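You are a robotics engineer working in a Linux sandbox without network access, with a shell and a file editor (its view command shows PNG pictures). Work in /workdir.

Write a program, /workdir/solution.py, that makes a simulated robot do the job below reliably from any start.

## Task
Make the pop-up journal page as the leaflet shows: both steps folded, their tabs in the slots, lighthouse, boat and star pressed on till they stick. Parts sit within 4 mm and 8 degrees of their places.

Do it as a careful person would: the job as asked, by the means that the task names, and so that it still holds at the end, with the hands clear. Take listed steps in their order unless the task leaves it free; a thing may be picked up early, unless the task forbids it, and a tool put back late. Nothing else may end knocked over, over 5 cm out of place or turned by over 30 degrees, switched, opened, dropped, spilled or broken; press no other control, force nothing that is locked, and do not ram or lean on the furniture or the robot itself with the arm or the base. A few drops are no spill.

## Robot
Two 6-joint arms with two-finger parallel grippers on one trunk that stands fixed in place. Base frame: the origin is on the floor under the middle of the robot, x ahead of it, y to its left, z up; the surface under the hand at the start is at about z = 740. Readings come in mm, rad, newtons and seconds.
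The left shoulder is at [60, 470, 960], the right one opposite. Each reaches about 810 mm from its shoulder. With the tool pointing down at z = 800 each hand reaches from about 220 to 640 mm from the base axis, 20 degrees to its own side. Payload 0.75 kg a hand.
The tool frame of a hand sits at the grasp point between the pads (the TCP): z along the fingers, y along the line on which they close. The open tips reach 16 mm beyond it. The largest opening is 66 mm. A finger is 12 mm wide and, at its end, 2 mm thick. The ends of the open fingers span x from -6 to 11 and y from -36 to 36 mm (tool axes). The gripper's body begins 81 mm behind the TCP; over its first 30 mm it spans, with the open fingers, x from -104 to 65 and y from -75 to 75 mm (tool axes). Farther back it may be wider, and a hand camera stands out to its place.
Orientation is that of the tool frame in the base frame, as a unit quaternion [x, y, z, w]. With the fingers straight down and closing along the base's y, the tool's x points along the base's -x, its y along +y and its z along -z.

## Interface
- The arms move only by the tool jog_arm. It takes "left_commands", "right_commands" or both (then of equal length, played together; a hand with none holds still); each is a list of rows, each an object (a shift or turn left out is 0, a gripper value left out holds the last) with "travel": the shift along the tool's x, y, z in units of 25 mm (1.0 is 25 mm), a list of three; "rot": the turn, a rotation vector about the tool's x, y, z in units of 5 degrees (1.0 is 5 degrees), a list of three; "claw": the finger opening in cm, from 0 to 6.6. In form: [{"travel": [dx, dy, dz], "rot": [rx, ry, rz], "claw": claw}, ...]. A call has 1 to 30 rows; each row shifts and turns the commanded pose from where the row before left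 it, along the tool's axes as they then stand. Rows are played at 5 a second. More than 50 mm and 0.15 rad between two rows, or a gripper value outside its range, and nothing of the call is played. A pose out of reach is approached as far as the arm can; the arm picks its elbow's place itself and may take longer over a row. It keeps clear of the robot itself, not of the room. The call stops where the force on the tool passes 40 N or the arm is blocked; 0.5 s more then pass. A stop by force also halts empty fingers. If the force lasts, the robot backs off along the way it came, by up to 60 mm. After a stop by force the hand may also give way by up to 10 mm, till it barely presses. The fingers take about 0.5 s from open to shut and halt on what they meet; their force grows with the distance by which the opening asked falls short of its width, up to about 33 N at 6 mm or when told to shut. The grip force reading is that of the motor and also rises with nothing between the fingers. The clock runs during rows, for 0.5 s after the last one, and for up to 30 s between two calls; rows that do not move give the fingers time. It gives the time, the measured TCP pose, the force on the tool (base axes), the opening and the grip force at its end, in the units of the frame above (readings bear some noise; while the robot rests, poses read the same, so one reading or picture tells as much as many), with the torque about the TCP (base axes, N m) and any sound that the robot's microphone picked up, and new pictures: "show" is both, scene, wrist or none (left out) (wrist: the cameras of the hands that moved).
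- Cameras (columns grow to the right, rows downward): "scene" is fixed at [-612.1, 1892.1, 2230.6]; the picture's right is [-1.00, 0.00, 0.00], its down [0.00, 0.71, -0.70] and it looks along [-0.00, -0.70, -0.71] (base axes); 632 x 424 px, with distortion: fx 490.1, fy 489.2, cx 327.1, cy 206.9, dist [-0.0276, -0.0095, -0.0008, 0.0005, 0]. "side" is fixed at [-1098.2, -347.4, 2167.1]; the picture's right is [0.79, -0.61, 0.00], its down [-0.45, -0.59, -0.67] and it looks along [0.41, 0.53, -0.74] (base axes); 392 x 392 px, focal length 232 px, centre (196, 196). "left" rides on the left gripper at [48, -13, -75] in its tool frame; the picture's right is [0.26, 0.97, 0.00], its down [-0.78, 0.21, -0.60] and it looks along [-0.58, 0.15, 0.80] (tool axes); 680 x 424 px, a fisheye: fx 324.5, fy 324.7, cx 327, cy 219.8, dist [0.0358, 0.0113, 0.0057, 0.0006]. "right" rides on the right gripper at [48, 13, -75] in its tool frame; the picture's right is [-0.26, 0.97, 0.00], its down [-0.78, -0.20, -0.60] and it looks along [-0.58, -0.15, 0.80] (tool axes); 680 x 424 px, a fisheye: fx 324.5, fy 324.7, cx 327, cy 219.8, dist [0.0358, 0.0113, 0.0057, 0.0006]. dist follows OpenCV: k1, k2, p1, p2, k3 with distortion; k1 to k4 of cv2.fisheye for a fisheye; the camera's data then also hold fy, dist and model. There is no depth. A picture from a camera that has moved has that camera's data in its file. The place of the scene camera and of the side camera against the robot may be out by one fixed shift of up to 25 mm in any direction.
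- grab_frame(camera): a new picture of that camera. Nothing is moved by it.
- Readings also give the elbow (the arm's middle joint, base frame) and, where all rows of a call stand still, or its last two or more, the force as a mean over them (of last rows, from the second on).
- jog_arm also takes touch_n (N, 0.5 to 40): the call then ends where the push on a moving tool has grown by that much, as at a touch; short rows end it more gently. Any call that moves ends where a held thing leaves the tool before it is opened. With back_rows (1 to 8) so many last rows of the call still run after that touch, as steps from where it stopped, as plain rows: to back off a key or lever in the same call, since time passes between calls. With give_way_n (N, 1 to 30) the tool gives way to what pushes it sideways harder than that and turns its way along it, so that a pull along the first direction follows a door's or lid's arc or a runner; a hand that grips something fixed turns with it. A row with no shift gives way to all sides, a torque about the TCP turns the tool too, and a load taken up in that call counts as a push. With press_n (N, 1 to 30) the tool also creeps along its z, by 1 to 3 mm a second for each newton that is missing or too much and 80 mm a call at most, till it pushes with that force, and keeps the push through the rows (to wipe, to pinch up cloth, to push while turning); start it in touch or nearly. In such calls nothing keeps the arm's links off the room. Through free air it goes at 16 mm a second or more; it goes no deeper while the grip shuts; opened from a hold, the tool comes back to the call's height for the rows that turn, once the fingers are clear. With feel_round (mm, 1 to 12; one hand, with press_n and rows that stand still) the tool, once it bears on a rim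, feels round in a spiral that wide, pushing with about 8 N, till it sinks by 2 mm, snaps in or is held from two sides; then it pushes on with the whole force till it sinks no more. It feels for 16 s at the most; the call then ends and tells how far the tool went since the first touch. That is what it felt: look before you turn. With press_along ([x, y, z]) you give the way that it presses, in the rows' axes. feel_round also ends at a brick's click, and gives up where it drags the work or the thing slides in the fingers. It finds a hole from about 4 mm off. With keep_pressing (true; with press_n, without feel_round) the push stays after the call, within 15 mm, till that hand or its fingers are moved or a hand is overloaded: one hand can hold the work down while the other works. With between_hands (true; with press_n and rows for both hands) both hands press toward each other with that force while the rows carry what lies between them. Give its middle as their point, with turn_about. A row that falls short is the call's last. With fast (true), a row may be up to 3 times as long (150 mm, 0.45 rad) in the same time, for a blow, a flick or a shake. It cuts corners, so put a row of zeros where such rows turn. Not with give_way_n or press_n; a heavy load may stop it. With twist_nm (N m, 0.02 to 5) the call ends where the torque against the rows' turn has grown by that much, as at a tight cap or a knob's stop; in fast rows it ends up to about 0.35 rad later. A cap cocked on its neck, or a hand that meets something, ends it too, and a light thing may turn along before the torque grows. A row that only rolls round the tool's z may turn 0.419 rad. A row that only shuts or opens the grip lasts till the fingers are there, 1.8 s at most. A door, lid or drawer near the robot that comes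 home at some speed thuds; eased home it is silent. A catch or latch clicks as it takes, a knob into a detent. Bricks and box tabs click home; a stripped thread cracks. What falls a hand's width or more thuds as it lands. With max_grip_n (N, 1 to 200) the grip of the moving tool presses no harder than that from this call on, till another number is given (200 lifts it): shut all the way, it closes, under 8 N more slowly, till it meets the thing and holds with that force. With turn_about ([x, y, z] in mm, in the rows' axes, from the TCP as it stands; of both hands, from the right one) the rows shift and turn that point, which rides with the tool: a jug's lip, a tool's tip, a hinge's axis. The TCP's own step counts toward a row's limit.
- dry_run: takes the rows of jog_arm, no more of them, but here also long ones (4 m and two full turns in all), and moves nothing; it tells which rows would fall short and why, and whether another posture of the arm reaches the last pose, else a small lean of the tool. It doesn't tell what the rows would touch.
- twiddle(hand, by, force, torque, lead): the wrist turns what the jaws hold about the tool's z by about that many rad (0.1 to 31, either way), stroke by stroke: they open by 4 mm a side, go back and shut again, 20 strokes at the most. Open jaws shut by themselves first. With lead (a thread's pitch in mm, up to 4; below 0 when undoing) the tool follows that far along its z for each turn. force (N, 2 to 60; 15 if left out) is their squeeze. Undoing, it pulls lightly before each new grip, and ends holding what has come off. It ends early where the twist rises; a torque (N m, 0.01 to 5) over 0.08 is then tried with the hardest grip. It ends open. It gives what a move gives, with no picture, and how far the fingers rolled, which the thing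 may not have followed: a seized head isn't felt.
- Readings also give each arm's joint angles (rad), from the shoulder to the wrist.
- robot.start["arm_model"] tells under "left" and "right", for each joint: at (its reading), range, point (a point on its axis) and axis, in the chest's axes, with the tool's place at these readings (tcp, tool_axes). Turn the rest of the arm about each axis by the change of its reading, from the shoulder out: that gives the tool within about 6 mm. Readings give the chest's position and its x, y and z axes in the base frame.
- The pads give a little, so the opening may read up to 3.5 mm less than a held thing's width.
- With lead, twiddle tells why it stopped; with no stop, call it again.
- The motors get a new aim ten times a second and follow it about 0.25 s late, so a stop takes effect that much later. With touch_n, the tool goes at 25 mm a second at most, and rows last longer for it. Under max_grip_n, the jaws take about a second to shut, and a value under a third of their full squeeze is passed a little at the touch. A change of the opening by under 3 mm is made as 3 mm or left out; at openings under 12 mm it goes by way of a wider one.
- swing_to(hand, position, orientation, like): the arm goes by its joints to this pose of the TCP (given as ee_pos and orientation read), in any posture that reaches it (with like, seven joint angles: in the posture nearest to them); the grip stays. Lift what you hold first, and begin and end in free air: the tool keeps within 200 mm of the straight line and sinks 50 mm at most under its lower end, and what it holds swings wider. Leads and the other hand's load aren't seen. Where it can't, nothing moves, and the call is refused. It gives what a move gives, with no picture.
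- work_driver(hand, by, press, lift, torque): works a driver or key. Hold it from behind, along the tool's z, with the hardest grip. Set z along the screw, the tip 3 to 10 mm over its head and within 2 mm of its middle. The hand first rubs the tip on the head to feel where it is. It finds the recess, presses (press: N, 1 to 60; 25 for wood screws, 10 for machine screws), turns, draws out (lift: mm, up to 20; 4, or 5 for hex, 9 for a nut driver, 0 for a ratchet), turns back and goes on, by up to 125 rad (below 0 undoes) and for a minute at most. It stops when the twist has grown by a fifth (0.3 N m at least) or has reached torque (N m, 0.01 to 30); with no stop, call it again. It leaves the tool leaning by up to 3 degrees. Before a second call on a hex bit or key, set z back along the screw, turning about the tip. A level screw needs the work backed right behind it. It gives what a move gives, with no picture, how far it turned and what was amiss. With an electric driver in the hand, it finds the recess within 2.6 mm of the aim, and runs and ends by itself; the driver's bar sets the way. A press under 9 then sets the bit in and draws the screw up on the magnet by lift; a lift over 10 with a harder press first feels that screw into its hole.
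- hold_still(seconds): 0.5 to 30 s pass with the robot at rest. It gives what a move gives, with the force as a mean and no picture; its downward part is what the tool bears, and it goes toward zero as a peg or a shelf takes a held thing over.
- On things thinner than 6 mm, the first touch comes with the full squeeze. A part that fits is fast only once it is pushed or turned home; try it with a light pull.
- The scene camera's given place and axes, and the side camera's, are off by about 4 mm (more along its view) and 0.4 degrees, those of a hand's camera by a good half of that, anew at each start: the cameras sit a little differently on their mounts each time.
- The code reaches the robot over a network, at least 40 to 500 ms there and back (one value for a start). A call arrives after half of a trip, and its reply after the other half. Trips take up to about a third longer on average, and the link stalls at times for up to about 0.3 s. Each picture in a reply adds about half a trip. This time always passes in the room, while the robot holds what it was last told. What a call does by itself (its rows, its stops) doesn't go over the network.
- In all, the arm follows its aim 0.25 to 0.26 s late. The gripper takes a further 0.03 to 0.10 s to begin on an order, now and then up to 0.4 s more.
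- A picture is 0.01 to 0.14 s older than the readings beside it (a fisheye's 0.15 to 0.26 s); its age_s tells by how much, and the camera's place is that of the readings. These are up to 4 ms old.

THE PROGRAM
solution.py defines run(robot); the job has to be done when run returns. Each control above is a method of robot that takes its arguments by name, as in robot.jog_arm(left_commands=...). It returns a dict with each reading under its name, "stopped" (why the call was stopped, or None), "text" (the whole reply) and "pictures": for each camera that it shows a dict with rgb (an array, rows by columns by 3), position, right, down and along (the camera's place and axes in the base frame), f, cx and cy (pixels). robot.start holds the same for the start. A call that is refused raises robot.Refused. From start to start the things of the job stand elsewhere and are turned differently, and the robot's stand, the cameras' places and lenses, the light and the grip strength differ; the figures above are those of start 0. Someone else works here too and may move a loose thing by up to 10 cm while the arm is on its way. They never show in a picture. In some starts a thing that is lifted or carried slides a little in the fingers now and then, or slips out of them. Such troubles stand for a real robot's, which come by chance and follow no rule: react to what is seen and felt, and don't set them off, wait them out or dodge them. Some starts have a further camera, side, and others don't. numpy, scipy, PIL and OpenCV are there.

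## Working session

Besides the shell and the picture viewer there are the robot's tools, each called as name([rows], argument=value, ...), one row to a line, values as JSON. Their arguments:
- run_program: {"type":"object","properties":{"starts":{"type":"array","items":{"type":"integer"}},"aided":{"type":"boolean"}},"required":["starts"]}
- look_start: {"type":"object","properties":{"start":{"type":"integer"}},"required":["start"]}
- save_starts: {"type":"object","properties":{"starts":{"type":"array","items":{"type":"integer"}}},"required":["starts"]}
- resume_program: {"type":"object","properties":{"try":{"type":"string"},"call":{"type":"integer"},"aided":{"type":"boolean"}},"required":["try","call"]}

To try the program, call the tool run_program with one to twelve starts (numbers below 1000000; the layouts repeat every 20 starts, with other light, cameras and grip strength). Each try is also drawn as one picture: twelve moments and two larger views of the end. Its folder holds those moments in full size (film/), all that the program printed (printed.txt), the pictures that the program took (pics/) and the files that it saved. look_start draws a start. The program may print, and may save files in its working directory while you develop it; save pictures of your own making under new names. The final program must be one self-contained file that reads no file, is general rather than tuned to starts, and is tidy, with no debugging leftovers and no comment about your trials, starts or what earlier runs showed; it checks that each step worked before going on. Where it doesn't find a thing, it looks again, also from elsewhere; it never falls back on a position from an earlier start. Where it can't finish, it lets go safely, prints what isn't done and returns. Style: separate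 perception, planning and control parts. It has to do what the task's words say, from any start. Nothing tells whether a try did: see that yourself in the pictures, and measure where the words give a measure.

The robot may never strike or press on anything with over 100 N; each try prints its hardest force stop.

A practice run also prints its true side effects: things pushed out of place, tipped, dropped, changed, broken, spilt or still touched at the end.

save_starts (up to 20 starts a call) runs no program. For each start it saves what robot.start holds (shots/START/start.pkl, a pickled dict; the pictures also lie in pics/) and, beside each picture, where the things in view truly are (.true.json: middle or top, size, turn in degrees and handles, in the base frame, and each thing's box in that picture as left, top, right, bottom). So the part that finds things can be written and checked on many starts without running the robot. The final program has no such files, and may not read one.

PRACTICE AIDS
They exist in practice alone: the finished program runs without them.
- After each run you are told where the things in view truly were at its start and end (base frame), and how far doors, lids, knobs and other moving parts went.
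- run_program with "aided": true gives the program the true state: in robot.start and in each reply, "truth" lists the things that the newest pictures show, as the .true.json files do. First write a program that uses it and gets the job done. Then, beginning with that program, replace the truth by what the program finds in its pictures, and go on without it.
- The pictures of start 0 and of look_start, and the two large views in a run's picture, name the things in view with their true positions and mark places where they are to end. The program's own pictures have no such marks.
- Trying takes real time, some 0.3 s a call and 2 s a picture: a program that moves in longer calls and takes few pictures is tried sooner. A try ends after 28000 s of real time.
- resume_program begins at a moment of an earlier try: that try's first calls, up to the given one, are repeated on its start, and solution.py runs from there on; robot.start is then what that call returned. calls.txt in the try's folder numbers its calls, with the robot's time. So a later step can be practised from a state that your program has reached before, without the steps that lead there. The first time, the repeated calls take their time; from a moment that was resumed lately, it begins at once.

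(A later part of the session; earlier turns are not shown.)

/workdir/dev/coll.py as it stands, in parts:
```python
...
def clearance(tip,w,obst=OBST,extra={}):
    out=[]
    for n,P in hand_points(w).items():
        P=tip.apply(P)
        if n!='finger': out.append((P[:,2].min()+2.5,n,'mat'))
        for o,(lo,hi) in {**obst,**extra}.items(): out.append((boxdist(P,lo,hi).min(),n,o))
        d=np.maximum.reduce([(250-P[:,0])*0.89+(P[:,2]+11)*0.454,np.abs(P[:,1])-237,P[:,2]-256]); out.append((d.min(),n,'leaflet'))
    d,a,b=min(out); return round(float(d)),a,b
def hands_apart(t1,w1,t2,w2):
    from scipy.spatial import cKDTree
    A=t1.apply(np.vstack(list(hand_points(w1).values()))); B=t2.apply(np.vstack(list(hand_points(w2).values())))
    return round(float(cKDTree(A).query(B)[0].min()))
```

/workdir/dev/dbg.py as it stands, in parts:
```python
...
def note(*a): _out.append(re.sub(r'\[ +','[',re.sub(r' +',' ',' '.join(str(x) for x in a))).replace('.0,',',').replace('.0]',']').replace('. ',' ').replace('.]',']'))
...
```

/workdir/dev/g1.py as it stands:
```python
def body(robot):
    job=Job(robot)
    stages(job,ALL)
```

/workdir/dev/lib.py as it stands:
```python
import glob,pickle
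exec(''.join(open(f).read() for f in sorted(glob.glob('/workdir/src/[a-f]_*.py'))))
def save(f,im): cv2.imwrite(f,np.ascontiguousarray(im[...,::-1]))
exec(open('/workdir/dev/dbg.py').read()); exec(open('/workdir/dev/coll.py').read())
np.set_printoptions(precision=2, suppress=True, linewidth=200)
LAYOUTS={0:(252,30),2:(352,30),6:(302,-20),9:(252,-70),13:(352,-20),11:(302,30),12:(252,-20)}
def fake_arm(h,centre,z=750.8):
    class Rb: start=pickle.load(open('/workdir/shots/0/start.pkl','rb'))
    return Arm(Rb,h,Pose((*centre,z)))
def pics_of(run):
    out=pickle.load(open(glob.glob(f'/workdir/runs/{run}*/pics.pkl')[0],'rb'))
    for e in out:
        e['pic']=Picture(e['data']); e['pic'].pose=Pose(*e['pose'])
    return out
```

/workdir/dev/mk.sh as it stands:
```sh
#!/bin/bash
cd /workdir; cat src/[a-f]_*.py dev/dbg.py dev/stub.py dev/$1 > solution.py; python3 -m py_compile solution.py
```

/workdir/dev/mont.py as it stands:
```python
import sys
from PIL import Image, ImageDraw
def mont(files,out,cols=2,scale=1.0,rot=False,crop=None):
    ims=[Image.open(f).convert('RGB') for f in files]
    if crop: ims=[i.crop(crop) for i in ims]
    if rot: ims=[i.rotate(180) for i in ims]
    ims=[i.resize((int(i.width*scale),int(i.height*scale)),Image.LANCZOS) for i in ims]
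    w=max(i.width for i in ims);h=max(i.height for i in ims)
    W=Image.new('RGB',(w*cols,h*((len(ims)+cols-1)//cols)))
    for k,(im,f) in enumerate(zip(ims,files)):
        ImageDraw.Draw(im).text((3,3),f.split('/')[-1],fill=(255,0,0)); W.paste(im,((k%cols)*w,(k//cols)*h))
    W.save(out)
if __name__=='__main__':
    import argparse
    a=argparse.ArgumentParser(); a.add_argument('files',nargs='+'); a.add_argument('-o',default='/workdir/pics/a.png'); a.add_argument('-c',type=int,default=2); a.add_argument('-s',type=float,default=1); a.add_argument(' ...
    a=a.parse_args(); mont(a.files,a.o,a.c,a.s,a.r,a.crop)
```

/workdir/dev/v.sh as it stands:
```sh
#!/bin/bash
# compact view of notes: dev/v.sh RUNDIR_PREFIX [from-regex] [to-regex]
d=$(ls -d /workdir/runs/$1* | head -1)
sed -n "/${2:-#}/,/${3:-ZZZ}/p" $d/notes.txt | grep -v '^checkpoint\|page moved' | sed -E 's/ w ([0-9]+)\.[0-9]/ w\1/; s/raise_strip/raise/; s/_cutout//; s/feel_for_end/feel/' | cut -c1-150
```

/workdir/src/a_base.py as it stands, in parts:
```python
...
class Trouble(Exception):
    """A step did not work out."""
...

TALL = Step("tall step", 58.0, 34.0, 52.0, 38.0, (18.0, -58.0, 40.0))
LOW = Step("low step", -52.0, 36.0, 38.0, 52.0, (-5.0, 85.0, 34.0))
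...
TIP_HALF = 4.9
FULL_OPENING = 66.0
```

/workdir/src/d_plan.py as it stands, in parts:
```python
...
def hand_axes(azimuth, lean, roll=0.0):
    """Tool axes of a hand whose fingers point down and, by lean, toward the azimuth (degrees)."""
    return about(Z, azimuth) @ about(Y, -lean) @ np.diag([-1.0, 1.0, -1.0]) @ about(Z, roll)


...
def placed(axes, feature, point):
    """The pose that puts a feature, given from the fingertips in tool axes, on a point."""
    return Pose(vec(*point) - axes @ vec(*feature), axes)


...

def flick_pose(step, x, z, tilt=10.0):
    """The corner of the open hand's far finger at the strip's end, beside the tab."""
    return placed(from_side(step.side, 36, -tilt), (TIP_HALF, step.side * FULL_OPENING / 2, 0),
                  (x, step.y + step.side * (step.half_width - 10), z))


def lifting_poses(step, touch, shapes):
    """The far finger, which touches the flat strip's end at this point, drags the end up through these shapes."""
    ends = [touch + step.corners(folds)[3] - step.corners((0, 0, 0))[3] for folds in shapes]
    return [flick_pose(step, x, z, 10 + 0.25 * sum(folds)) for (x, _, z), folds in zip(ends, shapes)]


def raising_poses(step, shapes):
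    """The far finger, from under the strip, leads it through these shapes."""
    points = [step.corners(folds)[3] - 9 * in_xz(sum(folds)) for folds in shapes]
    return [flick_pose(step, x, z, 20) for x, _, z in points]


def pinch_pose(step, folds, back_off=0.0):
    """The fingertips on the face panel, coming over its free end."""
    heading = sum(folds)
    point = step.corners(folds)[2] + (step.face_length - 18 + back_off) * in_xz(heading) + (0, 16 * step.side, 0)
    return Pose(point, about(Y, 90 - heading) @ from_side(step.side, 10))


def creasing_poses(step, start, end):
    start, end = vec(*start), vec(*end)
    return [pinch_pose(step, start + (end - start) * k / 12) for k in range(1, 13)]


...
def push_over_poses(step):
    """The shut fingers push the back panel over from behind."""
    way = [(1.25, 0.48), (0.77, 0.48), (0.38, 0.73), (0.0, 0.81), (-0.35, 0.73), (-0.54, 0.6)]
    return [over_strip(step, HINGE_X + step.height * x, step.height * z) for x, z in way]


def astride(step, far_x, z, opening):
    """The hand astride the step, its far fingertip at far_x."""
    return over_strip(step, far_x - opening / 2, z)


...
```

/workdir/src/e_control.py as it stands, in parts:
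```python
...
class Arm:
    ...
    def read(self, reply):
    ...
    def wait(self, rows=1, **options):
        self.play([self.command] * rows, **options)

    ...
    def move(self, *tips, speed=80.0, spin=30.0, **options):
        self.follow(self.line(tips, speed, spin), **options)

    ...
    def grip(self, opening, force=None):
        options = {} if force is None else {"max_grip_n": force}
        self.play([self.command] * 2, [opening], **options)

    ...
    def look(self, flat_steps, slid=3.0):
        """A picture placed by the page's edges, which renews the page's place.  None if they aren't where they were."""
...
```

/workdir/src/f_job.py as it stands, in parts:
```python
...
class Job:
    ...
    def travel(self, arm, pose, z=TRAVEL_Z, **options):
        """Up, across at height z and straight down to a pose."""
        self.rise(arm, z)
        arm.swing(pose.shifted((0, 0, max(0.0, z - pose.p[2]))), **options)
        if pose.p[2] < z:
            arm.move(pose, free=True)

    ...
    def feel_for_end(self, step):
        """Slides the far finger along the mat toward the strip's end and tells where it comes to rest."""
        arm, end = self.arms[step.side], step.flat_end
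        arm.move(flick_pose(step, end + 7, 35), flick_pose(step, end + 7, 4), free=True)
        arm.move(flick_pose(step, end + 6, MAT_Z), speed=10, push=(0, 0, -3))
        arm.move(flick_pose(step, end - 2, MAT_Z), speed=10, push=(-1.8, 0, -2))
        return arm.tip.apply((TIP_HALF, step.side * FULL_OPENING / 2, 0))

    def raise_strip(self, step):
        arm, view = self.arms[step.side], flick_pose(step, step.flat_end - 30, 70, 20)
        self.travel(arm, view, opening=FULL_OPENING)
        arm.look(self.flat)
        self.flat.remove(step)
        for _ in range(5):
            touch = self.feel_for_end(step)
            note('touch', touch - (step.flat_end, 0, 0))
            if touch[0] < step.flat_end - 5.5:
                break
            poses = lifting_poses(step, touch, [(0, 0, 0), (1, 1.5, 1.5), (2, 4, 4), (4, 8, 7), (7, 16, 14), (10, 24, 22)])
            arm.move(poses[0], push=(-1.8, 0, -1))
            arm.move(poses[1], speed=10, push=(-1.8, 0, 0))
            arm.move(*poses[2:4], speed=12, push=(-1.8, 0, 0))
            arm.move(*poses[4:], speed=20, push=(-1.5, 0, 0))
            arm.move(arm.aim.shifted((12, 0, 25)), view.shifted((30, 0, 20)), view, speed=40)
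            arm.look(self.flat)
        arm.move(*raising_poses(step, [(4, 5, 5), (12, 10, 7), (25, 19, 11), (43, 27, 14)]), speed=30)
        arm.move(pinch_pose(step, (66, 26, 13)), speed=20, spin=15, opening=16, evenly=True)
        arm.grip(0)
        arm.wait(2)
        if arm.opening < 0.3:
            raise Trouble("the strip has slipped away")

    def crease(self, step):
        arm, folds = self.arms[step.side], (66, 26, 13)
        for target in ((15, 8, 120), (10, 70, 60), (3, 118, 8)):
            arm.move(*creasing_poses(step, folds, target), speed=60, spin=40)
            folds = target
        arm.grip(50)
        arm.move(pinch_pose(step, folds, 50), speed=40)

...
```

```bash
cd /workdir && dev/v.sh 035 'hold.tall' | head -64
```

```text
#30 raise:105 l [149 69 168] m [-1.2 -0.1 2.7] w66 pg252,30,0 [0 0 0] tab [213 -0.7]
#31 raise:105 l [148 68 78] m [-2.3 -1.4 -1.5] w66 pg252,30,0 [0 0 0] tab [213 -0.7]
#32 raise:106 l [148 68 78] m [-2.5 -1.3 -1.7] w66 pg252,30,0 [0 0 0] tab [213 -0.7]
#33 feel:98 l [186 74 10] m [0.3 0.6 0.1] w66 pg252,30,0 [0 0 0] tab [213 -0.7]
#34 feel:99 l [185 74 5] m [0.9 0.9 1.1] w65 pg252,30,0 [0 0 0] tab [213 -0.7]
#35 feel:100 l [178 74 6] m [1.9 0.6 2.5] w66 pg252,30,0 [0 0 0] tab [213 0.3]
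touch [-0.1 82.8 0.1]
#36 raise:114 l [178 75 7] m [-0.2 1.1 1.1] w66 pg252,30,0 [1 0 0] tab [213 1.7]
#37 raise:115 l [171 65 13] m [-7.6 -7.9 0.3] w66 pg252,30,0 [0 1 0] tab [213 1.9]
#38 raise:116 l [165 66 34] m [-10.2 -5.6 -1.7] w66 pg252,31,0 [0 1 0] tab [213 1.9]
#39 raise:117 l [145 65 82] m [-7.4 -2.5 -0.6] w66 pg252,31,0 [0 1 0] tab [213 1.9]
#40 raise:118 l [150 70 80] m [-0.7 1.2 0.6] w66 pg252,31,0 [0 1 0] tab [213 1.9]
#41 raise:119 l [150 70 80] m [-0.7 1.3 0.7] w66 pg252,31,0 [0 1 0] tab [213 1.9]
#42 feel:98 l [188 75 11] m [2.4 1.2 0.8] w66 pg252,31,0 [0 1 0] tab [213 1.9]
#43 feel:99 l [185 75 5] m [0.4 1.7 1.3] w66 pg252,31,0 [0 1 0] tab [213 1.9]
#44 feel:100 l [178 74 5] m [1.9 0.5 1.6] w66 pg252,31,0 [0 1 0] tab [213 1.9]
touch [-0.1 82.6 -0.6]
#45 raise:114 l [178 75 7] m [-0.7 1.1 1.2] w66 pg252,31,1 [1 1 0] tab [212.9 3.4]
#46 raise:115 l [178 73 13] m [-0.6 0.1 0.6] w66 pg252,31,1 [3 2 0] tab [212.7 8.4]
#47 raise:116 l [174 71 35] m [-1.5 -0 0.5] w66 pg252,31,1 [3 10 9] tab [208 30.8]
#48 raise:117 l [147 66 82] m [-5.4 -1.9 -0.1] w66 pg252,31,1 [8 38 11] tab [176.4 78.2]
#49 raise:118 l [148 68 79] m [-2.2 -1.1 -0.6] w66 pg252,31,1 [0 14 0] tab [210.5 20.4]
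#50 raise:119 l [148 68 79] m [-2.3 -1.1 -0.5] w66 pg252,31,1 [0 14 0] tab [210.5 20.4]
#51 feel:98 l [185 73 12] m [0 -0.2 1.8] w66 pg252,31,1 [0 14 0] tab [210.5 20.4]
#52 feel:99 l [183 74 5] m [-1 0.2 1.5] w65 pg252,31,1 [0 10 0] tab [211.6 14.8]
#53 feel:100 l [175 72 6] m [-1.3 -1.3 1.9] w66 pg252,31,1 [0 11 0] tab [211.3 16.6]
touch [-3.3 80.7 -0.7]
#54 raise:114 l [174 73 6] m [-1.1 -0.8 0.5] w66 pg252,31,1 [0 12 0] tab [210.8 18.9]
#55 raise:115 l [172 73 12] m [-2.9 0.3 0.2] w66 pg252,31,1 [0 17 0] tab [209.1 25.5]
#56 raise:116 l [164 68 33] m [-8.1 -3.3 -1.7] w66 pg252,31,1 [3 26 3] tab [200.2 48.3]
#57 raise:117 l [139 65 79] m [-10.1 -2.7 -2.7] w66 pg252,31,1 [18 34 5] tab [171.2 90 ]
#58 raise:118 l [149 69 78] m [-1.2 0 -1.7] w66 pg252,31,1 [2 14 0] tab [209.3 26.6]
#59 raise:119 l [149 69 78] m [-1.3 0 -1.5] w66 pg252,31,1 [2 14 0] tab [209.3 26.6]
#60 feel:98 l [184 71 11] m [-1.4 -2.2 0.5] w66 pg252,31,1 [2 14 0] tab [209.3 26.6]
#61 feel:99 l [183 73 5] m [-0.9 -0.5 1.5] w65 pg252,31,1 [0 10 0] tab [211.6 15 ]
#62 feel:100 l [174 73 5] m [-2.2 -0.9 1.8] w66 pg252,31,1 [1 11 0] tab [210.9 19.5]
touch [-4.1 81 -0.8]
#63 raise:114 l [170 72 6] m [-3.8 -1.2 0.2] w66 pg252,31,1 [1 17 1] tab [208.7 27.2]
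#64 raise:115 l [168 71 11] m [-6.7 -1.6 -0.9] w66 pg252,31,1 [0 21 2] tab [206.1 33.8]
#65 raise:116 l [161 68 32] m [-10.8 -3.7 -2.4] w66 pg252,31,1 [8 22 3] tab [198.8 54.1]
#66 raise:117 l [139 66 79] m [-9.4 -2 -2.3] w66 pg252,31,1 [20 32 5] tab [171.5 91.2]
#67 raise:118 l [150 70 79] m [-1 1.1 -0.4] w66 pg252,32,1 [3 14 1] tab [208.7 29.5]
#68 raise:119 l [150 70 79] m [-1.1 1.1 -0.3] w66 pg252,32,1 [3 14 1] tab [208.7 29.5]
#69 feel:98 l [186 74 7] m [1.1 0.3 -2.8] w66 pg252,32,1 [0 12 1] tab [210.9 19.1]
#70 feel:99 l [185 75 5] m [0.7 1.1 1.5] w65 pg252,32,1 [0 9 1] tab [211.7 14.5]
#71 feel:100 l [173 73 5] m [-3 -0.8 1.8] w66 pg252,32,1 [1 13 1] tab [210.3 21.6]
touch [-5 81.2 -0.7]
#72 raise:114 l [172 73 7] m [-1.6 -0.8 1.3] w66 pg252,32,1 [0 15 1] tab [209.6 23.8]
#73 raise:115 l [169 72 14] m [-4.2 -0.8 1.7] w66 pg252,32,1 [0 20 1] tab [207.2 31.1]
#74 raise:116 l [159 68 35] m [-11.3 -3.7 -0 ] w66 pg252,32,1 [8 23 2] tab [197.7 56.3]
#75 raise:117 l [138 65 82] m [-9.2 -3 0.3] w66 pg252,32,1 [22 31 4] tab [170.4 92.9]
#76 raise:118 l [147 68 80] m [-3.6 -0.7 0.9] w66 pg252,32,1 [4 14 1] tab [208 32.2]
#77 raise:119 l [147 68 80] m [-3.8 -0.7 0.9] w66 pg252,32,1 [4 14 1] tab [208 32.2]
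#79 raise:120 l [94 69 122] m [-2 -0.3 1.4] w66 pg253,32,1 [4 11 0] tab [209.6 27.1]
#80 raise:121 l [79 73 118] m [-2.6 -1.3 2.6] w16 pg253,32,1 [4 11 0] tab [209.6 27.1]
#81 raise:122 l [80 73 118] m [-1.7 -0.7 2.8] w0 pg253,32,1 [4 11 0] tab [209.6 27.1]
#82 raise:123 l [80 73 118] m [-1.7 -0.8 2.8] w0 pg253,32,1 [4 11 0] tab [209.6 27.1]
Traceback (most recent call last):
 File "solution.py", line 1244, in run
 try: body(robot)
 ~~~~^^^^^^^
 File "solution.py", line 1297, in body
 stages(job,ALL)
 ~~~~~~^^^^^^^^^
```

```bash
cd /workdir && python3 - <<'EOF'
p='src/f_job.py'; s=open(p).read()
a=s.index("    def raise_strip"); b=s.index("    def crease")
s=s[:a]+'''    def raise_strip(self, step):
        """Lifts the strip by its end and pinches it.  A strip that slips off stays a little bent, which helps."""
        arm, end = self.arms[step.side], step.flat_end
        self.travel(arm, flick_pose(step, end - 30, 70, 20), opening=FULL_OPENING)
        arm.look(self.flat)
        self.flat.remove(step)
        for _ in range(7):
            touch = self.feel_for_end(step)
            note('touch', touch - (step.flat_end, 0, 0))
            poses = lifting_poses(step, touch, [(0, 0, 0), (1, 1.5, 1.5), (2, 4, 4), (4, 8, 7), (7, 16, 14), (10, 24, 22)])
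            arm.move(poses[0], push=(-1.7, 0, -1))
            arm.move(*poses[1:4], speed=10, push=(-1.7, 0, 0))
            arm.move(*poses[4:], speed=20, push=(-1.5, 0, 0))
            arm.move(*raising_poses(step, [(25, 21, 14), (43, 27, 14)]), speed=30)
            arm.move(pinch_pose(step, (66, 26, 13)), speed=20, spin=15, opening=16, evenly=True)
            arm.grip(0)
            arm.wait(2)
            if arm.opening > 0.3:
                return
            arm.move(flick_pose(step, end - 65, 135, 20), flick_pose(step, end - 10, 95, 20), opening=FULL_OPENING)
        raise Trouble("the strip keeps slipping away")

'''+s[b:]
s=s.replace("for (x, _, z), folds in zip(ends, shapes)]","XX")
open(p,'w').write(s)
p='src/d_plan.py'; s=open(p).read()
s=s.replace("def flick_pose(step, x, z, tilt=10.0)","def flick_pose(step, x, z, tilt=8.0)").replace("10 + 0.25 * sum(folds))","max(8, 0.4 * sum(folds)))")
open(p,'w').write(s)
EOF
dev/mk.sh g1.py
```

```text
(no output)
```

run_program(starts=[0], aided=true)

```text
start 0: the program ran to its end; ended at 257 s after 109 calls; force stops 0; side effects: popup board is still touched; popup page is still touched; picture: runs/036_start0/film.png
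truly, at the start (base frame, mm): gummed lighthouse cutout middle [302.0, 250.0, 796.0], turned -90.0 degrees; gummed boat cutout middle [300.0, -190.0, 783.0], turned -90.0 degrees; gummed paper star middle [400.0, 250.0, 779.0], turned -90.0 degrees; pop-up page low step back middle [341.0, -22.0, 750.0], turned to 0.1 degrees (shut 90.0, open 0.0); pop-up page middle [252.0, 30.0, 750.0], turned -90.0 degrees; pop-up page low step top middle [386.0, -22.0, 750.0], turned to 0.0 degrees (shut 90.0, open 0.0); pop-up project board middle [330.0, 30.0, 759.0], turned -90.0 degrees; pop-up page tall step back middle [348.0, 88.0, 750.0], turned to 0.1 degrees (shut 90.0, open 0.0); pop-up page low step face middle [431.0, -22.0, 750.0], turned to 0.0 degrees (shut 90.0, open 0.0); pop-up page tall step top middle [393.0, 88.0, 750.0], turned to 0.0 degrees (shut 90.0, open 0.0); pop-up page tall step face middle [438.0, 88.0, 750.0], turned to 0.0 degrees (shut 90.0, open 0.0); cotton cloth middle [498.0, 569.0, 759.0], its own corners [[570.0, 681.0, 755.0], [473.0, 645.0, 741.0], [364.0, 637.0, 741.0], [544.0, 463.0, 741.0]], 31% lying open; pop-up leaflet middle [613.0, 28.0, 873.0], turned -90.0 degrees
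truly, at the end (base frame, mm): gummed lighthouse cutout middle [306.0, 251.0, 796.0], turned -90.0 degrees; gummed boat cutout middle [301.0, -189.0, 783.0], turned -90.0 degrees; gummed paper star middle [401.0, 251.0, 779.0], turned -90.0 degrees; pop-up page middle [248.0, 13.0, 750.0], turned -81.0 degrees; pop-up page low step back middle [344.0, -25.0, 750.0], turned to 0.0 degrees (shut 90.0, open 0.0); pop-up project board middle [331.0, 31.0, 759.0], turned -90.0 degrees; pop-up page low step top middle [388.0, -18.0, 750.0], turned to 0.0 degrees (shut 90.0, open 0.0); pop-up page tall step face middle [422.0, 99.0, 750.0], turned to -0.0 degrees (shut 90.0, open 0.0); pop-up page tall step top middle [378.0, 92.0, 750.0], turned to -0.0 degrees (shut 90.0, open 0.0); pop-up page tall step back middle [333.0, 85.0, 750.0], turned to 0.0 degrees (shut 90.0, open 0.0); pop-up page low step face middle [432.0, -11.0, 750.0], turned to 0.0 degrees (shut 90.0, open 0.0); pop-up leaflet middle [613.0, 28.0, 873.0], turned -90.0 degrees
truly, parts that move: pop-up page low step back turns from 90 (shut) to 0 (open) degrees: 0.1 at the start, 0 to 0.1 on the way, 0 at the end; pop-up page low step top turns from 90 (shut) to 0 (open) degrees: 0 at the start, 0 to 0 on the way, 0 at the end; pop-up page tall step back turns from 90 (shut) to 0 (open) degrees: 0.1 at the start, 0 to 0.1 on the way, 0 at the end; pop-up page low step face turns from 90 (shut) to 0 (open) degrees: 0 at the start, 0 to 0 on the way, 0 at the end; pop-up page tall step top turns from 90 (shut) to 0 (open) degrees: 0 at the start, 0 to 0 on the way, -0 at the end; pop-up page tall step face turns from 90 (shut) to 0 (open) degrees: 0 at the start, 0 to 0 on the way, -0 at the end
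Trouble('the strip keeps slipping away')
```

```bash
cd /workdir && dev/v.sh 036 'checkpoint calibrate' | head -36; grep touch runs/036*/notes.txt; python3 dev/mont.py $(ls runs/036_start0/p0*.png | tail -2)
```

```text
#24 hold:71 r [16 -54 163] m [-1.3 0.1 -1.7] w66 pg252,30,0 [0 0 0] tab [213 -0.7]
#25 hold:71 r [17 -54 74] m [-0.3 -0 0.8] w66 pg252,30,0 [0 0 0] tab [213 -0.7]
#26 hold:72 r [17 -55 74] m [-0.4 -0.2 0.5] w66 pg252,30,0 [0 0 0] tab [213 -0.7]
#27 hold:73 r [17 -55 10] m [-0.2 -1 -1.1] w0 pg252,30,0 [0 0 0] tab [213 -0.7]
#28 hold:75 r [18 -55 3] m [0.7 -0.4 -0.2] w0 pg252,30,0 [0 0 0] tab [213 -0.7]
#29 hold:76 r [18 -54 2] m [1.3 0.8 -1.6] w0 pg253,30,0 [0 0 0] tab [213 -0.7]
#30 raise:106 l [149 69 167] m [-1.5 0.3 2.2] w66 pg253,30,0 [0 0 0] tab [213 -0.7]
#31 raise:106 l [149 68 77] m [-1.7 -1.1 -1.9] w66 pg253,30,0 [0 0 0] tab [213 -0.7]
#32 raise:107 l [149 68 77] m [-1.9 -1 -2.3] w66 pg253,30,0 [0 0 0] tab [213 -0.7]
#33 feel:98 l [185 75 9] m [0.2 1 -0.5] w66 pg253,30,0 [0 0 0] tab [213 -0.7]
#34 feel:99 l [185 76 4] m [1 1.8 1.2] w66 pg253,30,0 [0 0 0] tab [213 -0.7]
#35 feel:100 l [173 74 4] m [-3 -0.7 1.4] w66 pg251,26,2 [0 0 0] tab [213 -0.9]
touch [-4.9 81 -1 ]
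#36 raise:113 l [169 71 5] m [-3.9 -3 -0 ] w66 pg249,23,4 [0 0 0] tab [213 -0.9]
#37 raise:114 l [161 70 31] m [-8.7 -4 -1.7] w66 pg248,16,6 [0 0 0] tab [213 -0.9]
#38 raise:115 l [140 66 79] m [-7 -2.4 -2.2] w66 pg248,16,6 [0 0 0] tab [213 -0.9]
#39 raise:116 l [95 69 119] m [-0.5 -0.4 -1.5] w66 pg248,16,6 [0 0 0] tab [213 -0.9]
#40 raise:117 l [82 73 117] m [0.5 -1.1 1.4] w16 pg248,16,6 [0 0 0] tab [213 -0.9]
#41 raise:118 l [83 73 117] m [1.3 -0.8 1.5] w0 pg248,16,6 [0 0 0] tab [213 -0.9]
#42 raise:119 l [83 73 117] m [1.4 -0.9 1.5] w0 pg248,16,6 [0 0 0] tab [213 -0.9]
#43 raise:122 l [173 68 104] m [2.5 -0.7 -0.2] w66 pg248,17,6 [0 0 0] tab [213 -0.9]
#44 feel:98 l [186 74 7] m [1.3 -0.3 -2.6] w66 pg248,17,6 [0 0 0] tab [213 -0.9]
#45 feel:99 l [187 76 4] m [2.6 1.4 1.1] w65 pg248,17,6 [0 0 0] tab [213 -0.9]
#46 feel:100 l [173 74 5] m [-2.7 -0.5 1.7] w66 pg248,17,6 [0 0 0] tab [213 -0.9]
touch [-4.6 81.3 -0.9]
#47 raise:113 l [168 73 5] m [-5.4 -1.7 -0.1] w66 pg248,17,6 [0 0 0] tab [213 -0.9]
#48 raise:114 l [161 71 31] m [-8.9 -3.5 -1.6] w66 pg248,15,7 [0 0 0] tab [213 -0.9]
#49 raise:115 l [139 65 80] m [-8.8 -2.9 -1 ] w66 pg248,15,7 [0 0 0] tab [213 -0.9]
#50 raise:116 l [95 70 121] m [-0.5 0.4 0.5] w66 pg248,15,7 [0 0 0] tab [213 -0.9]
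#51 raise:117 l [81 74 116] m [-0.5 -0.4 0.1] w16 pg248,15,7 [0 0 0] tab [213 -0.9]
#52 raise:118 l [80 73 116] m [-1.7 -1 0.1] w0 pg248,15,7 [0 0 0] tab [213 -0.9]
#53 raise:119 l [80 73 116] m [-1.6 -1.2 0.2] w0 pg248,15,7 [0 0 0] tab [213 -0.9]
#54 raise:122 l [170 70 106] m [-0.2 1 2 ] w66 pg248,15,7 [0 0 0] tab [213 -0.9]
#55 feel:98 l [186 75 10] m [0.9 0.3 0.4] w66 pg248,15,7 [0 0 0] tab [213 -0.9]
#56 feel:99 l [185 75 4] m [0.5 1.1 1.3] w65 pg248,15,7 [0 0 0] tab [213 -0.9]
#57 feel:100 l [174 74 5] m [-2.4 -0.6 1.6] w66 pg248,15,7 [0 0 0] tab [213 -0.9]
touch [-4.9 81 -1 ]
touch [-4.6 81.3 -0.9]
touch [-4.4 81.1 -0.9]
touch [-4.3 80.7 -0.9]
touch [-4.2 82.1 -1.2]
touch [-3.7 80.7 -1 ]
touch [-2.1 80.1 -0.9]
```

```bash
cd /workdir && sed -i 's/(18.0, -58.0, 40.0)/(30.0, -58.0, 40.0)/' src/a_base.py && cat > dev/t14.py <<'EOF'
exec(open('/workdir/dev/lib.py').read())
st=TALL
for h in [(30,-58),(5,-58),(5,-62)]:
    H=placed(hand_axes(106,40),(TIP_HALF,0,0),(*h,0))
    ps=[(p,10) for p in creasing_poses(st,(66,26,13),(15,8,120))[::2]+creasing_poses(st,(15,8,120),(3,118,8))[::3]+[pinch_pose(st,(3,118,8),50)]]+[(push_over_poses(st)[-1],0),(astride(st,71,.3*st.height,66),66)]
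    print(h,clearance(H,0),[hands_apart(p,w,H,0) for p,w in ps])
EOF
python3 dev/t14.py; sed -i 's/(30.0, -58.0, 40.0)/(6.0, -60.0, 40.0)/' src/a_base.py; dev/mk.sh g1.py
```

```text
(30, -58) (14, 'cam', 'boat') [55, 46, 35, 21, 15, 11, 15, 14, 18, 21, 52, 31, 28]
(5, -58) (20, 'cam', 'boat') [50, 41, 30, 16, 11, 14, 14, 12, 11, 14, 39, 31, 28]
(5, -62) (17, 'cam', 'boat') [53, 44, 33, 19, 15, 17, 18, 16, 15, 18, 42, 34, 32]
```

run_program(starts=[0], aided=true)

```text
start 0: the program ran to its end; ended at 729 s after 360 calls; force stops 0; side effects: none; picture: runs/037_start0/film.png
truly, at the start (base frame, mm): gummed lighthouse cutout middle [302.0, 250.0, 796.0], turned -90.0 degrees; gummed boat cutout middle [300.0, -190.0, 783.0], turned -90.0 degrees; gummed paper star middle [400.0, 250.0, 779.0], turned -90.0 degrees; pop-up page low step back middle [341.0, -22.0, 750.0], turned to 0.1 degrees (shut 90.0, open 0.0); pop-up page middle [252.0, 30.0, 750.0], turned -90.0 degrees; pop-up page low step top middle [386.0, -22.0, 750.0], turned to 0.0 degrees (shut 90.0, open 0.0); pop-up project board middle [330.0, 30.0, 759.0], turned -90.0 degrees; pop-up page tall step back middle [348.0, 88.0, 750.0], turned to 0.1 degrees (shut 90.0, open 0.0); pop-up page low step face middle [431.0, -22.0, 750.0], turned to 0.0 degrees (shut 90.0, open 0.0); pop-up page tall step top middle [393.0, 88.0, 750.0], turned to 0.0 degrees (shut 90.0, open 0.0); pop-up page tall step face middle [438.0, 88.0, 750.0], turned to 0.0 degrees (shut 90.0, open 0.0); cotton cloth middle [498.0, 569.0, 759.0], its own corners [[570.0, 681.0, 755.0], [473.0, 645.0, 741.0], [364.0, 637.0, 741.0], [544.0, 463.0, 741.0]], 31% lying open; pop-up leaflet middle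 [613.0, 28.0, 873.0], turned -90.0 degrees
truly, at the end (base frame, mm): gummed lighthouse cutout middle [329.0, 266.0, 755.0], turned 7.0 degrees; gummed boat cutout middle [328.0, -23.0, 754.0], turned -100.0 degrees; gummed paper star middle [246.0, 106.0, 752.0], turned -120.0 degrees; pop-up page tall step face middle [390.0, 75.0, 811.0], turned to 65.5 degrees (shut 90.0, open 0.0); cotton cloth middle [498.0, 569.0, 759.0], its own corners [[570.0, 681.0, 755.0], [473.0, 645.0, 741.0], [364.0, 637.0, 741.0], [544.0, 463.0, 741.0]], 31% lying open; pop-up page low step face middle [396.0, -38.0, 806.0], turned to 67.7 degrees (shut 90.0, open 0.0); pop-up page tall step top middle [403.0, 72.0, 776.0], turned to 63.9 degrees (shut 90.0, open 0.0); pop-up page low step top middle [383.0, -36.0, 771.0], turned to 36.8 degrees (shut 90.0, open 0.0); pop-up page low step back middle [346.0, -29.0, 752.0], turned to 5.5 degrees (shut 90.0, open 0.0); pop-up page tall step back middle [372.0, 78.0, 754.0], turned to 8.1 degrees (shut 90.0, open 0.0); pop-up page middle [267.0, 38.0, 750.0], turned -100.0 degrees; pop-up project board middle [331.0, 30.0, 759.0], turned -90.0 degrees
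truly, parts that move: pop-up page low step back turns from 90 (shut) to 0 (open) degrees: 0.1 at the start, -0.2 to 35 on the way, 5.5 at the end; pop-up page low step top turns from 90 (shut) to 0 (open) degrees: 0 at the start, 0 to 100.2 on the way, 36.8 at the end; pop-up page tall step back turns from 90 (shut) to 0 (open) degrees: 0.1 at the start, -0.1 to 49.5 on the way, 8.1 at the end; pop-up page low step face turns from 90 (shut) to 0 (open) degrees: 0 at the start, 0 to 167.9 on the way, 67.7 at the end; pop-up page tall step top turns from 90 (shut) to 0 (open) degrees: 0 at the start, -0.5 to 133 on the way, 63.9 at the end; pop-up page tall step face turns from 90 (shut) to 0 (open) degrees: 0 at the start, -0.9 to 123.1 on the way, 65.5 at the end
```

```bash
cd /workdir && dev/v.sh 037 'checkpoint hold.tall' 'checkpoint raise_strip.low' | grep -v "feel:9[89]\|raise:11[89]\| hold:\|parkR" | cut -c1-110 | head -90
```

```text
#32 raise:106 l [149 68 165] m [-1.9 -1.6 -0.4] w66 pg252,30,0 [0 0 0] tab [213 -0.7]
#33 raise:106 l [148 68 78] m [-2.8 -1.6 -1.1] w66 pg252,30,0 [0 0 0] tab [213 -0.7]
#34 raise:107 l [148 68 78] m [-3.1 -1.6 -1.3] w66 pg252,30,0 [0 0 0] tab [213 -0.7]
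#37 feel:100 l [178 75 4] m [1.9 0.3 1.3] w66 pg252,30,0 [0 0 0] tab [213 -0.7]
touch [-0.1 82.2 -1 ]
#38 raise:113 l [178 74 7] m [0.3 -0 1.9] w66 pg252,30,0 [1 0 0] tab [213 0.8]
#39 raise:114 l [174 74 34] m [-0.6 -0.2 1.3] w66 pg252,31,0 [3 10 8] tab [208.5 28.9]
#40 raise:115 l [144 65 79] m [-7.7 -3.2 -1.8] w66 pg252,31,0 [0 0 0] tab [213 -1]
#41 raise:116 l [97 69 120] m [1 -0.2 -0.7] w66 pg252,31,0 [0 0 0] tab [213 -1]
#42 raise:117 l [81 74 115] m [-0.2 -0.5 -0.8] w16 pg252,31,0 [0 0 0] tab [213 -1]
#45 raise:122 l [173 70 104] m [2.2 0.7 -0.4] w66 pg252,31,0 [0 0 0] tab [213 -1]
#48 feel:100 l [178 74 4] m [2.1 -0.1 1.3] w66 pg253,31,0 [0 0 0] tab [213 -1]
touch [0.2 81.8 -1.1]
#49 raise:113 l [178 74 5] m [-0 -0.1 0 ] w66 pg253,31,0 [0 0 0] tab [213 -1]
#50 raise:114 l [174 75 33] m [-0.2 1.1 1.1] w66 pg252,31,0 [5 8 6] tab [209.1 28.8]
#51 raise:115 l [144 66 81] m [-8.2 -2.5 0.4] w66 pg252,31,0 [0 1 -1] tab [213 -0.8]
#52 raise:116 l [98 70 121] m [2.1 0.7 0.2] w66 pg252,31,0 [0 1 -1] tab [213 -0.8]
#53 raise:117 l [81 75 116] m [-0.2 0.7 0.3] w16 pg252,31,0 [0 1 -1] tab [213 -0.8]
#56 raise:122 l [171 71 105] m [-0 1.5 0.8] w66 pg253,31,0 [0 1 -1] tab [213 -0.8]
#59 feel:100 l [178 75 4] m [1.9 0.4 1.3] w66 pg253,31,0 [0 1 -1] tab [213 -0.8]
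touch [-0 82.3 -1 ]
#60 raise:113 l [178 75 6] m [-0 0.2 1.1] w66 pg253,31,0 [0 1 -1] tab [213 0.3]
#61 raise:114 l [174 75 33] m [-0.8 0.9 0.9] w66 pg252,31,1 [3 11 6] tab [208.7 29 ]
#62 raise:115 l [144 64 78] m [-8 -3.7 -3 ] w66 pg252,32,1 [0 1 -1] tab [213 -0.4]
#63 raise:116 l [96 69 120] m [-0 0.1 -0.3] w66 pg252,32,1 [0 1 -1] tab [213 -0.4]
#64 raise:117 l [82 74 117] m [0.1 0.2 1.4] w16 pg252,32,1 [0 1 -1] tab [213 -0.4]
#67 raise:122 l [171 71 106] m [0.8 1.5 1.5] w66 pg253,32,1 [0 1 -1] tab [213 -0.4]
#70 feel:100 l [178 75 5] m [1.6 0.2 1.5] w66 pg253,32,1 [0 1 -1] tab [213 -0.4]
touch [-0.4 82.1 -0.9]
#71 raise:113 l [177 74 6] m [-0.1 -0.3 1.6] w66 pg252,32,1 [0 2 -1] tab [213 1]
#72 raise:114 l [172 75 33] m [-1.7 0.6 0.6] w66 pg252,32,1 [3 11 6] tab [208.5 29.2]
#73 raise:115 l [147 68 81] m [-4.5 -0.3 0.5] w66 pg252,32,1 [6 38 12] tab [177.9 75.9]
#74 raise:116 l [96 70 121] m [-0.2 0.8 0.1] w66 pg252,32,1 [30 49 8] tab [125.4 115.5]
#75 raise:117 l [80 74 117] m [-1.4 0.5 1.9] w16 pg252,32,1 [7 21 0] tab [201.6 49 ]
#78 raise:122 l [171 72 105] m [0.1 2.8 0.2] w66 pg252,32,1 [7 21 0] tab [201.6 49 ]
#81 feel:100 l [173 74 5] m [-3.1 -0.2 1.7] w66 pg252,32,1 [0 11 0] tab [211.2 17.3]
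touch [-5 81.7 -0.8]
#82 raise:113 l [173 74 5] m [-0.4 -0.3 0.2] w66 pg252,32,1 [0 12 0] tab [211.1 17.6]
#83 raise:114 l [160 70 31] m [-9 -4.2 -1.4] w66 pg252,32,1 [8 22 0] tab [199.7 53 ]
#84 raise:115 l [138 65 79] m [-8.8 -2.9 -1.7] w66 pg252,32,1 [21 32 2] tab [171.5 91.7]
#85 raise:116 l [96 70 120] m [0.5 1 -0.4] w66 pg252,32,1 [37 41 4] tab [126.4 120 ]
#86 raise:117 l [81 73 117] m [-0.6 -0.7 1.2] w16 pg252,32,1 [48 51 6] tab [86.4 126.3]
#89 crease:128 l [123 74 44] m [-6.8 -0.4 -2.7] w1 pg252,32,1 [2 21 117] tab [116.3 49.7]
#90 crease:128 l [102 73 68] m [-0.9 -0.8 1.9] w1 pg252,32,1 [8 58 76] tab [95.6 73.7]
#91 crease:128 l [88 73 68] m [5.3 -1.1 8.9] w1 pg252,32,1 [0 95 39] tab [81.6 74.9]
#92 crease:130 l [88 73 69] m [6 -1 9.6] w50 pg252,32,1 [13 58 54] tab [102.2 90 ]
#93 crease:131 l [48 74 97] m [-2.9 -0.4 -1.4] w50 pg252,32,1 [14 50 61] tab [106.3 89.7]
#94 push_over:135 l [135 70 127] m [-0.2 1.7 1.8] w0 pg253,32,1 [14 50 61] tab [106.3 89.7]
#95 push_over:136 l [144 68 30] m [9.1 0.3 5.2] w0 pg253,32,1 [0 60 61] tab [114.4 77.3]
#96 push_over:137 l [36 67 28] m [-5.6 -1.2 -3.1] w0 pg253,32,1 [14 68 61] tab [83.1 81.3]
#97 push_over:138 l [97 67 40] m [-2.7 -0.8 -2.2] w0 pg253,32,1 [6 51 56] tab [120.6 85.3]
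#98 push_over:139 l [108 66 111] m [-2.5 -2.4 -1.6] w66 pg253,32,1 [8 51 47] tab [126.5 89.6]
#99 l [108 68 129] m [-2.4 -0.4 -1 ] w66 pg253,32,1 [8 51 47] tab [126.5 89.6]
#100 l [47 133 128] m [-3.2 0.1 -2.2] w66 pg253,32,1 [8 51 47] tab [126.5 89.6]
#101 l [50 132 84] m [0.1 -0.7 -0.8] w66 pg253,32,1 [8 51 47] tab [126.5 89.6]
#102 l [50 132 84] m [-0 -0.5 -0.9] w66 pg253,32,1 [8 51 47] tab [126.5 89.6]
#103 tuck_in:143 r [5 -54 3] m [0.3 2.9 -0.2] w0 pg253,32,1 [8 51 47] tab [126.5 89.6]
#104 tuck_in:143 r [5 -54 3] m [0.3 2.9 -0.2] w0 pg253,32,1 [8 51 47] tab [126.5 89.6]
#105 tuck_in:145 l [100 68 98] m [0.3 0.1 1 ] w66 pg253,32,1 [8 51 47] tab [126.5 89.6]
#106 tuck_in:148 l [97 69 67] m [1.6 0.8 -0.2] w66 pg253,32,1 [8 54 51] tab [118.3 88.3]
#107 tuck_in:148 l [95 69 54] m [-0.7 1.4 1.5] w66 pg253,32,1 [5 64 57] tab [104.1 82 ]
#108 tuck_in:148 l [95 69 42] m [1.2 0.8 0.6] w66 pg253,32,1 [0 78 59] tab [91.7 72.5]
#109 tuck_in:148 l [47 67 34] m [0.6 -0.6 0.3] w66 pg253,32,1 [8 124 62] tab [45 22.3]
#110 tuck_in:148 l [40 69 28] m [0.1 0.5 -0.2] w66 pg253,32,1 [8 126 69] tab [46.4 12.2]
#111 tuck_in:148 l [37 68 21] m [-0.9 -0 -0.4] w66 pg253,32,1 [8 130 75] tab [48.7 3.4]
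#112 tuck_in:148 l [37 69 16] m [-1.4 0.6 0.6] w66 pg253,32,1 [0 133 76] tab [49.9 0.9]
#113 tuck_in:150 l [49 68 31] m [-0.3 -0.3 0.2] w41 pg253,32,1 [6 106 86] tab [57.1 23.4]
#114 tuck_in:151 l [50 69 21] m [0.2 0.5 0.3] w41 pg253,32,1 [6 112 95] tab [59.4 8.8]
#115 tuck_in:153 l [50 68 19] m [0 0 -0.3] w41 pg253,32,1 [6 112 98] tab [60.9 6.5]
#116 tuck_in:153 l [51 68 18] m [-0.3 0 -0.4] w41 pg253,32,1 [6 113 99] tab [61.3 5.3]
#117 tuck_in:153 l [52 68 17] m [-0.1 -0.2 -0.5] w41 pg253,32,1 [6 113 101] tab [62.8 3.7]
#118 tuck_in:153 l [52 68 16] m [-0.9 -0.2 -0.4] w41 pg253,32,1 [6 114 102] tab [63.1 2.3]
#119 tuck_in:153 l [53 67 16] m [-0.7 -0.6 0.4] w41 pg253,32,1 [6 113 104] tab [64.3 1.9]
#120 tuck_in:153 l [53 67 15] m [-1.1 -0.8 0.7] w41 pg253,32,1 [6 114 104] tab [64.8 0.6]
#121 tuck_in:153 l [54 67 14] m [-0.6 -0.7 0.6] w41 pg253,32,1 [1 114 104] tab [64.9 0.7]
#122 tuck_in:153 l [55 67 14] m [-1 -0.7 1.5] w41 pg253,32,1 [0 114 104] tab [64.9 0.8]
#123 tuck_in:157 l [54 66 15] m [-2.1 -2.2 2.6] w66 pg253,32,1 [0 99 123] tab [76.7 0.8]
#124 tuck_in:158 l [58 70 102] m [1.6 1.9 0.1] w66 pg253,32,1 [8 74 66] tab [81 71.7]
#125 l [59 69 131] m [2.9 0.7 0.7] w66 pg253,32,1 [8 74 66] tab [81 71.7]
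#126 l [49 131 129] m [-0.5 -2.5 -1.2] w66 pg253,32,1 [8 74 66] tab [81 71.7]
#127 l [48 134 84] m [-2.5 0.7 -0.7] w66 pg253,32,1 [8 74 66] tab [81 71.7]
#128 l [47 134 84] m [-2.6 0.9 -0.8] w66 pg253,32,1 [8 74 66] tab [81 71.7]
#129 draw_page:83 r [12 -51 3] m [-10.1 2.1 0.2] w0 pg253,32,1
#130 draw_page:84 r [13 -51 3] m [-9.6 2.5 -0.2] w0 pg253,32,1
#131 unhold:92 r [10 -55 4] m [-5 1.2 0.4] w0 pg254,32,1 [8 74 66] tab [81.1 71.7]
#132 unhold:93 r [14 -59 17] m [-0.8 -3.3 -1.6] w0 pg254,32,1 [8 74 66] tab [81.1 71.7]
#133 r [12 -58 164] m [-2.9 -1.5 -0.5] w0 pg254,32,1
#134 r [30 -330 252] m [-0.3 0.5 1.7] w66 pg254,32,1
#143 raise:106 r [137 -64 164] m [0.8 1.3 -0.7] w66 pg254,32,1 [0 0 0] tab [199 -0.9]
#144 raise:106 r [137 -65 78] m [0.3 0.1 -0.9] w66 pg254,32,1 [0 0 0] tab [199 -0.9]
```

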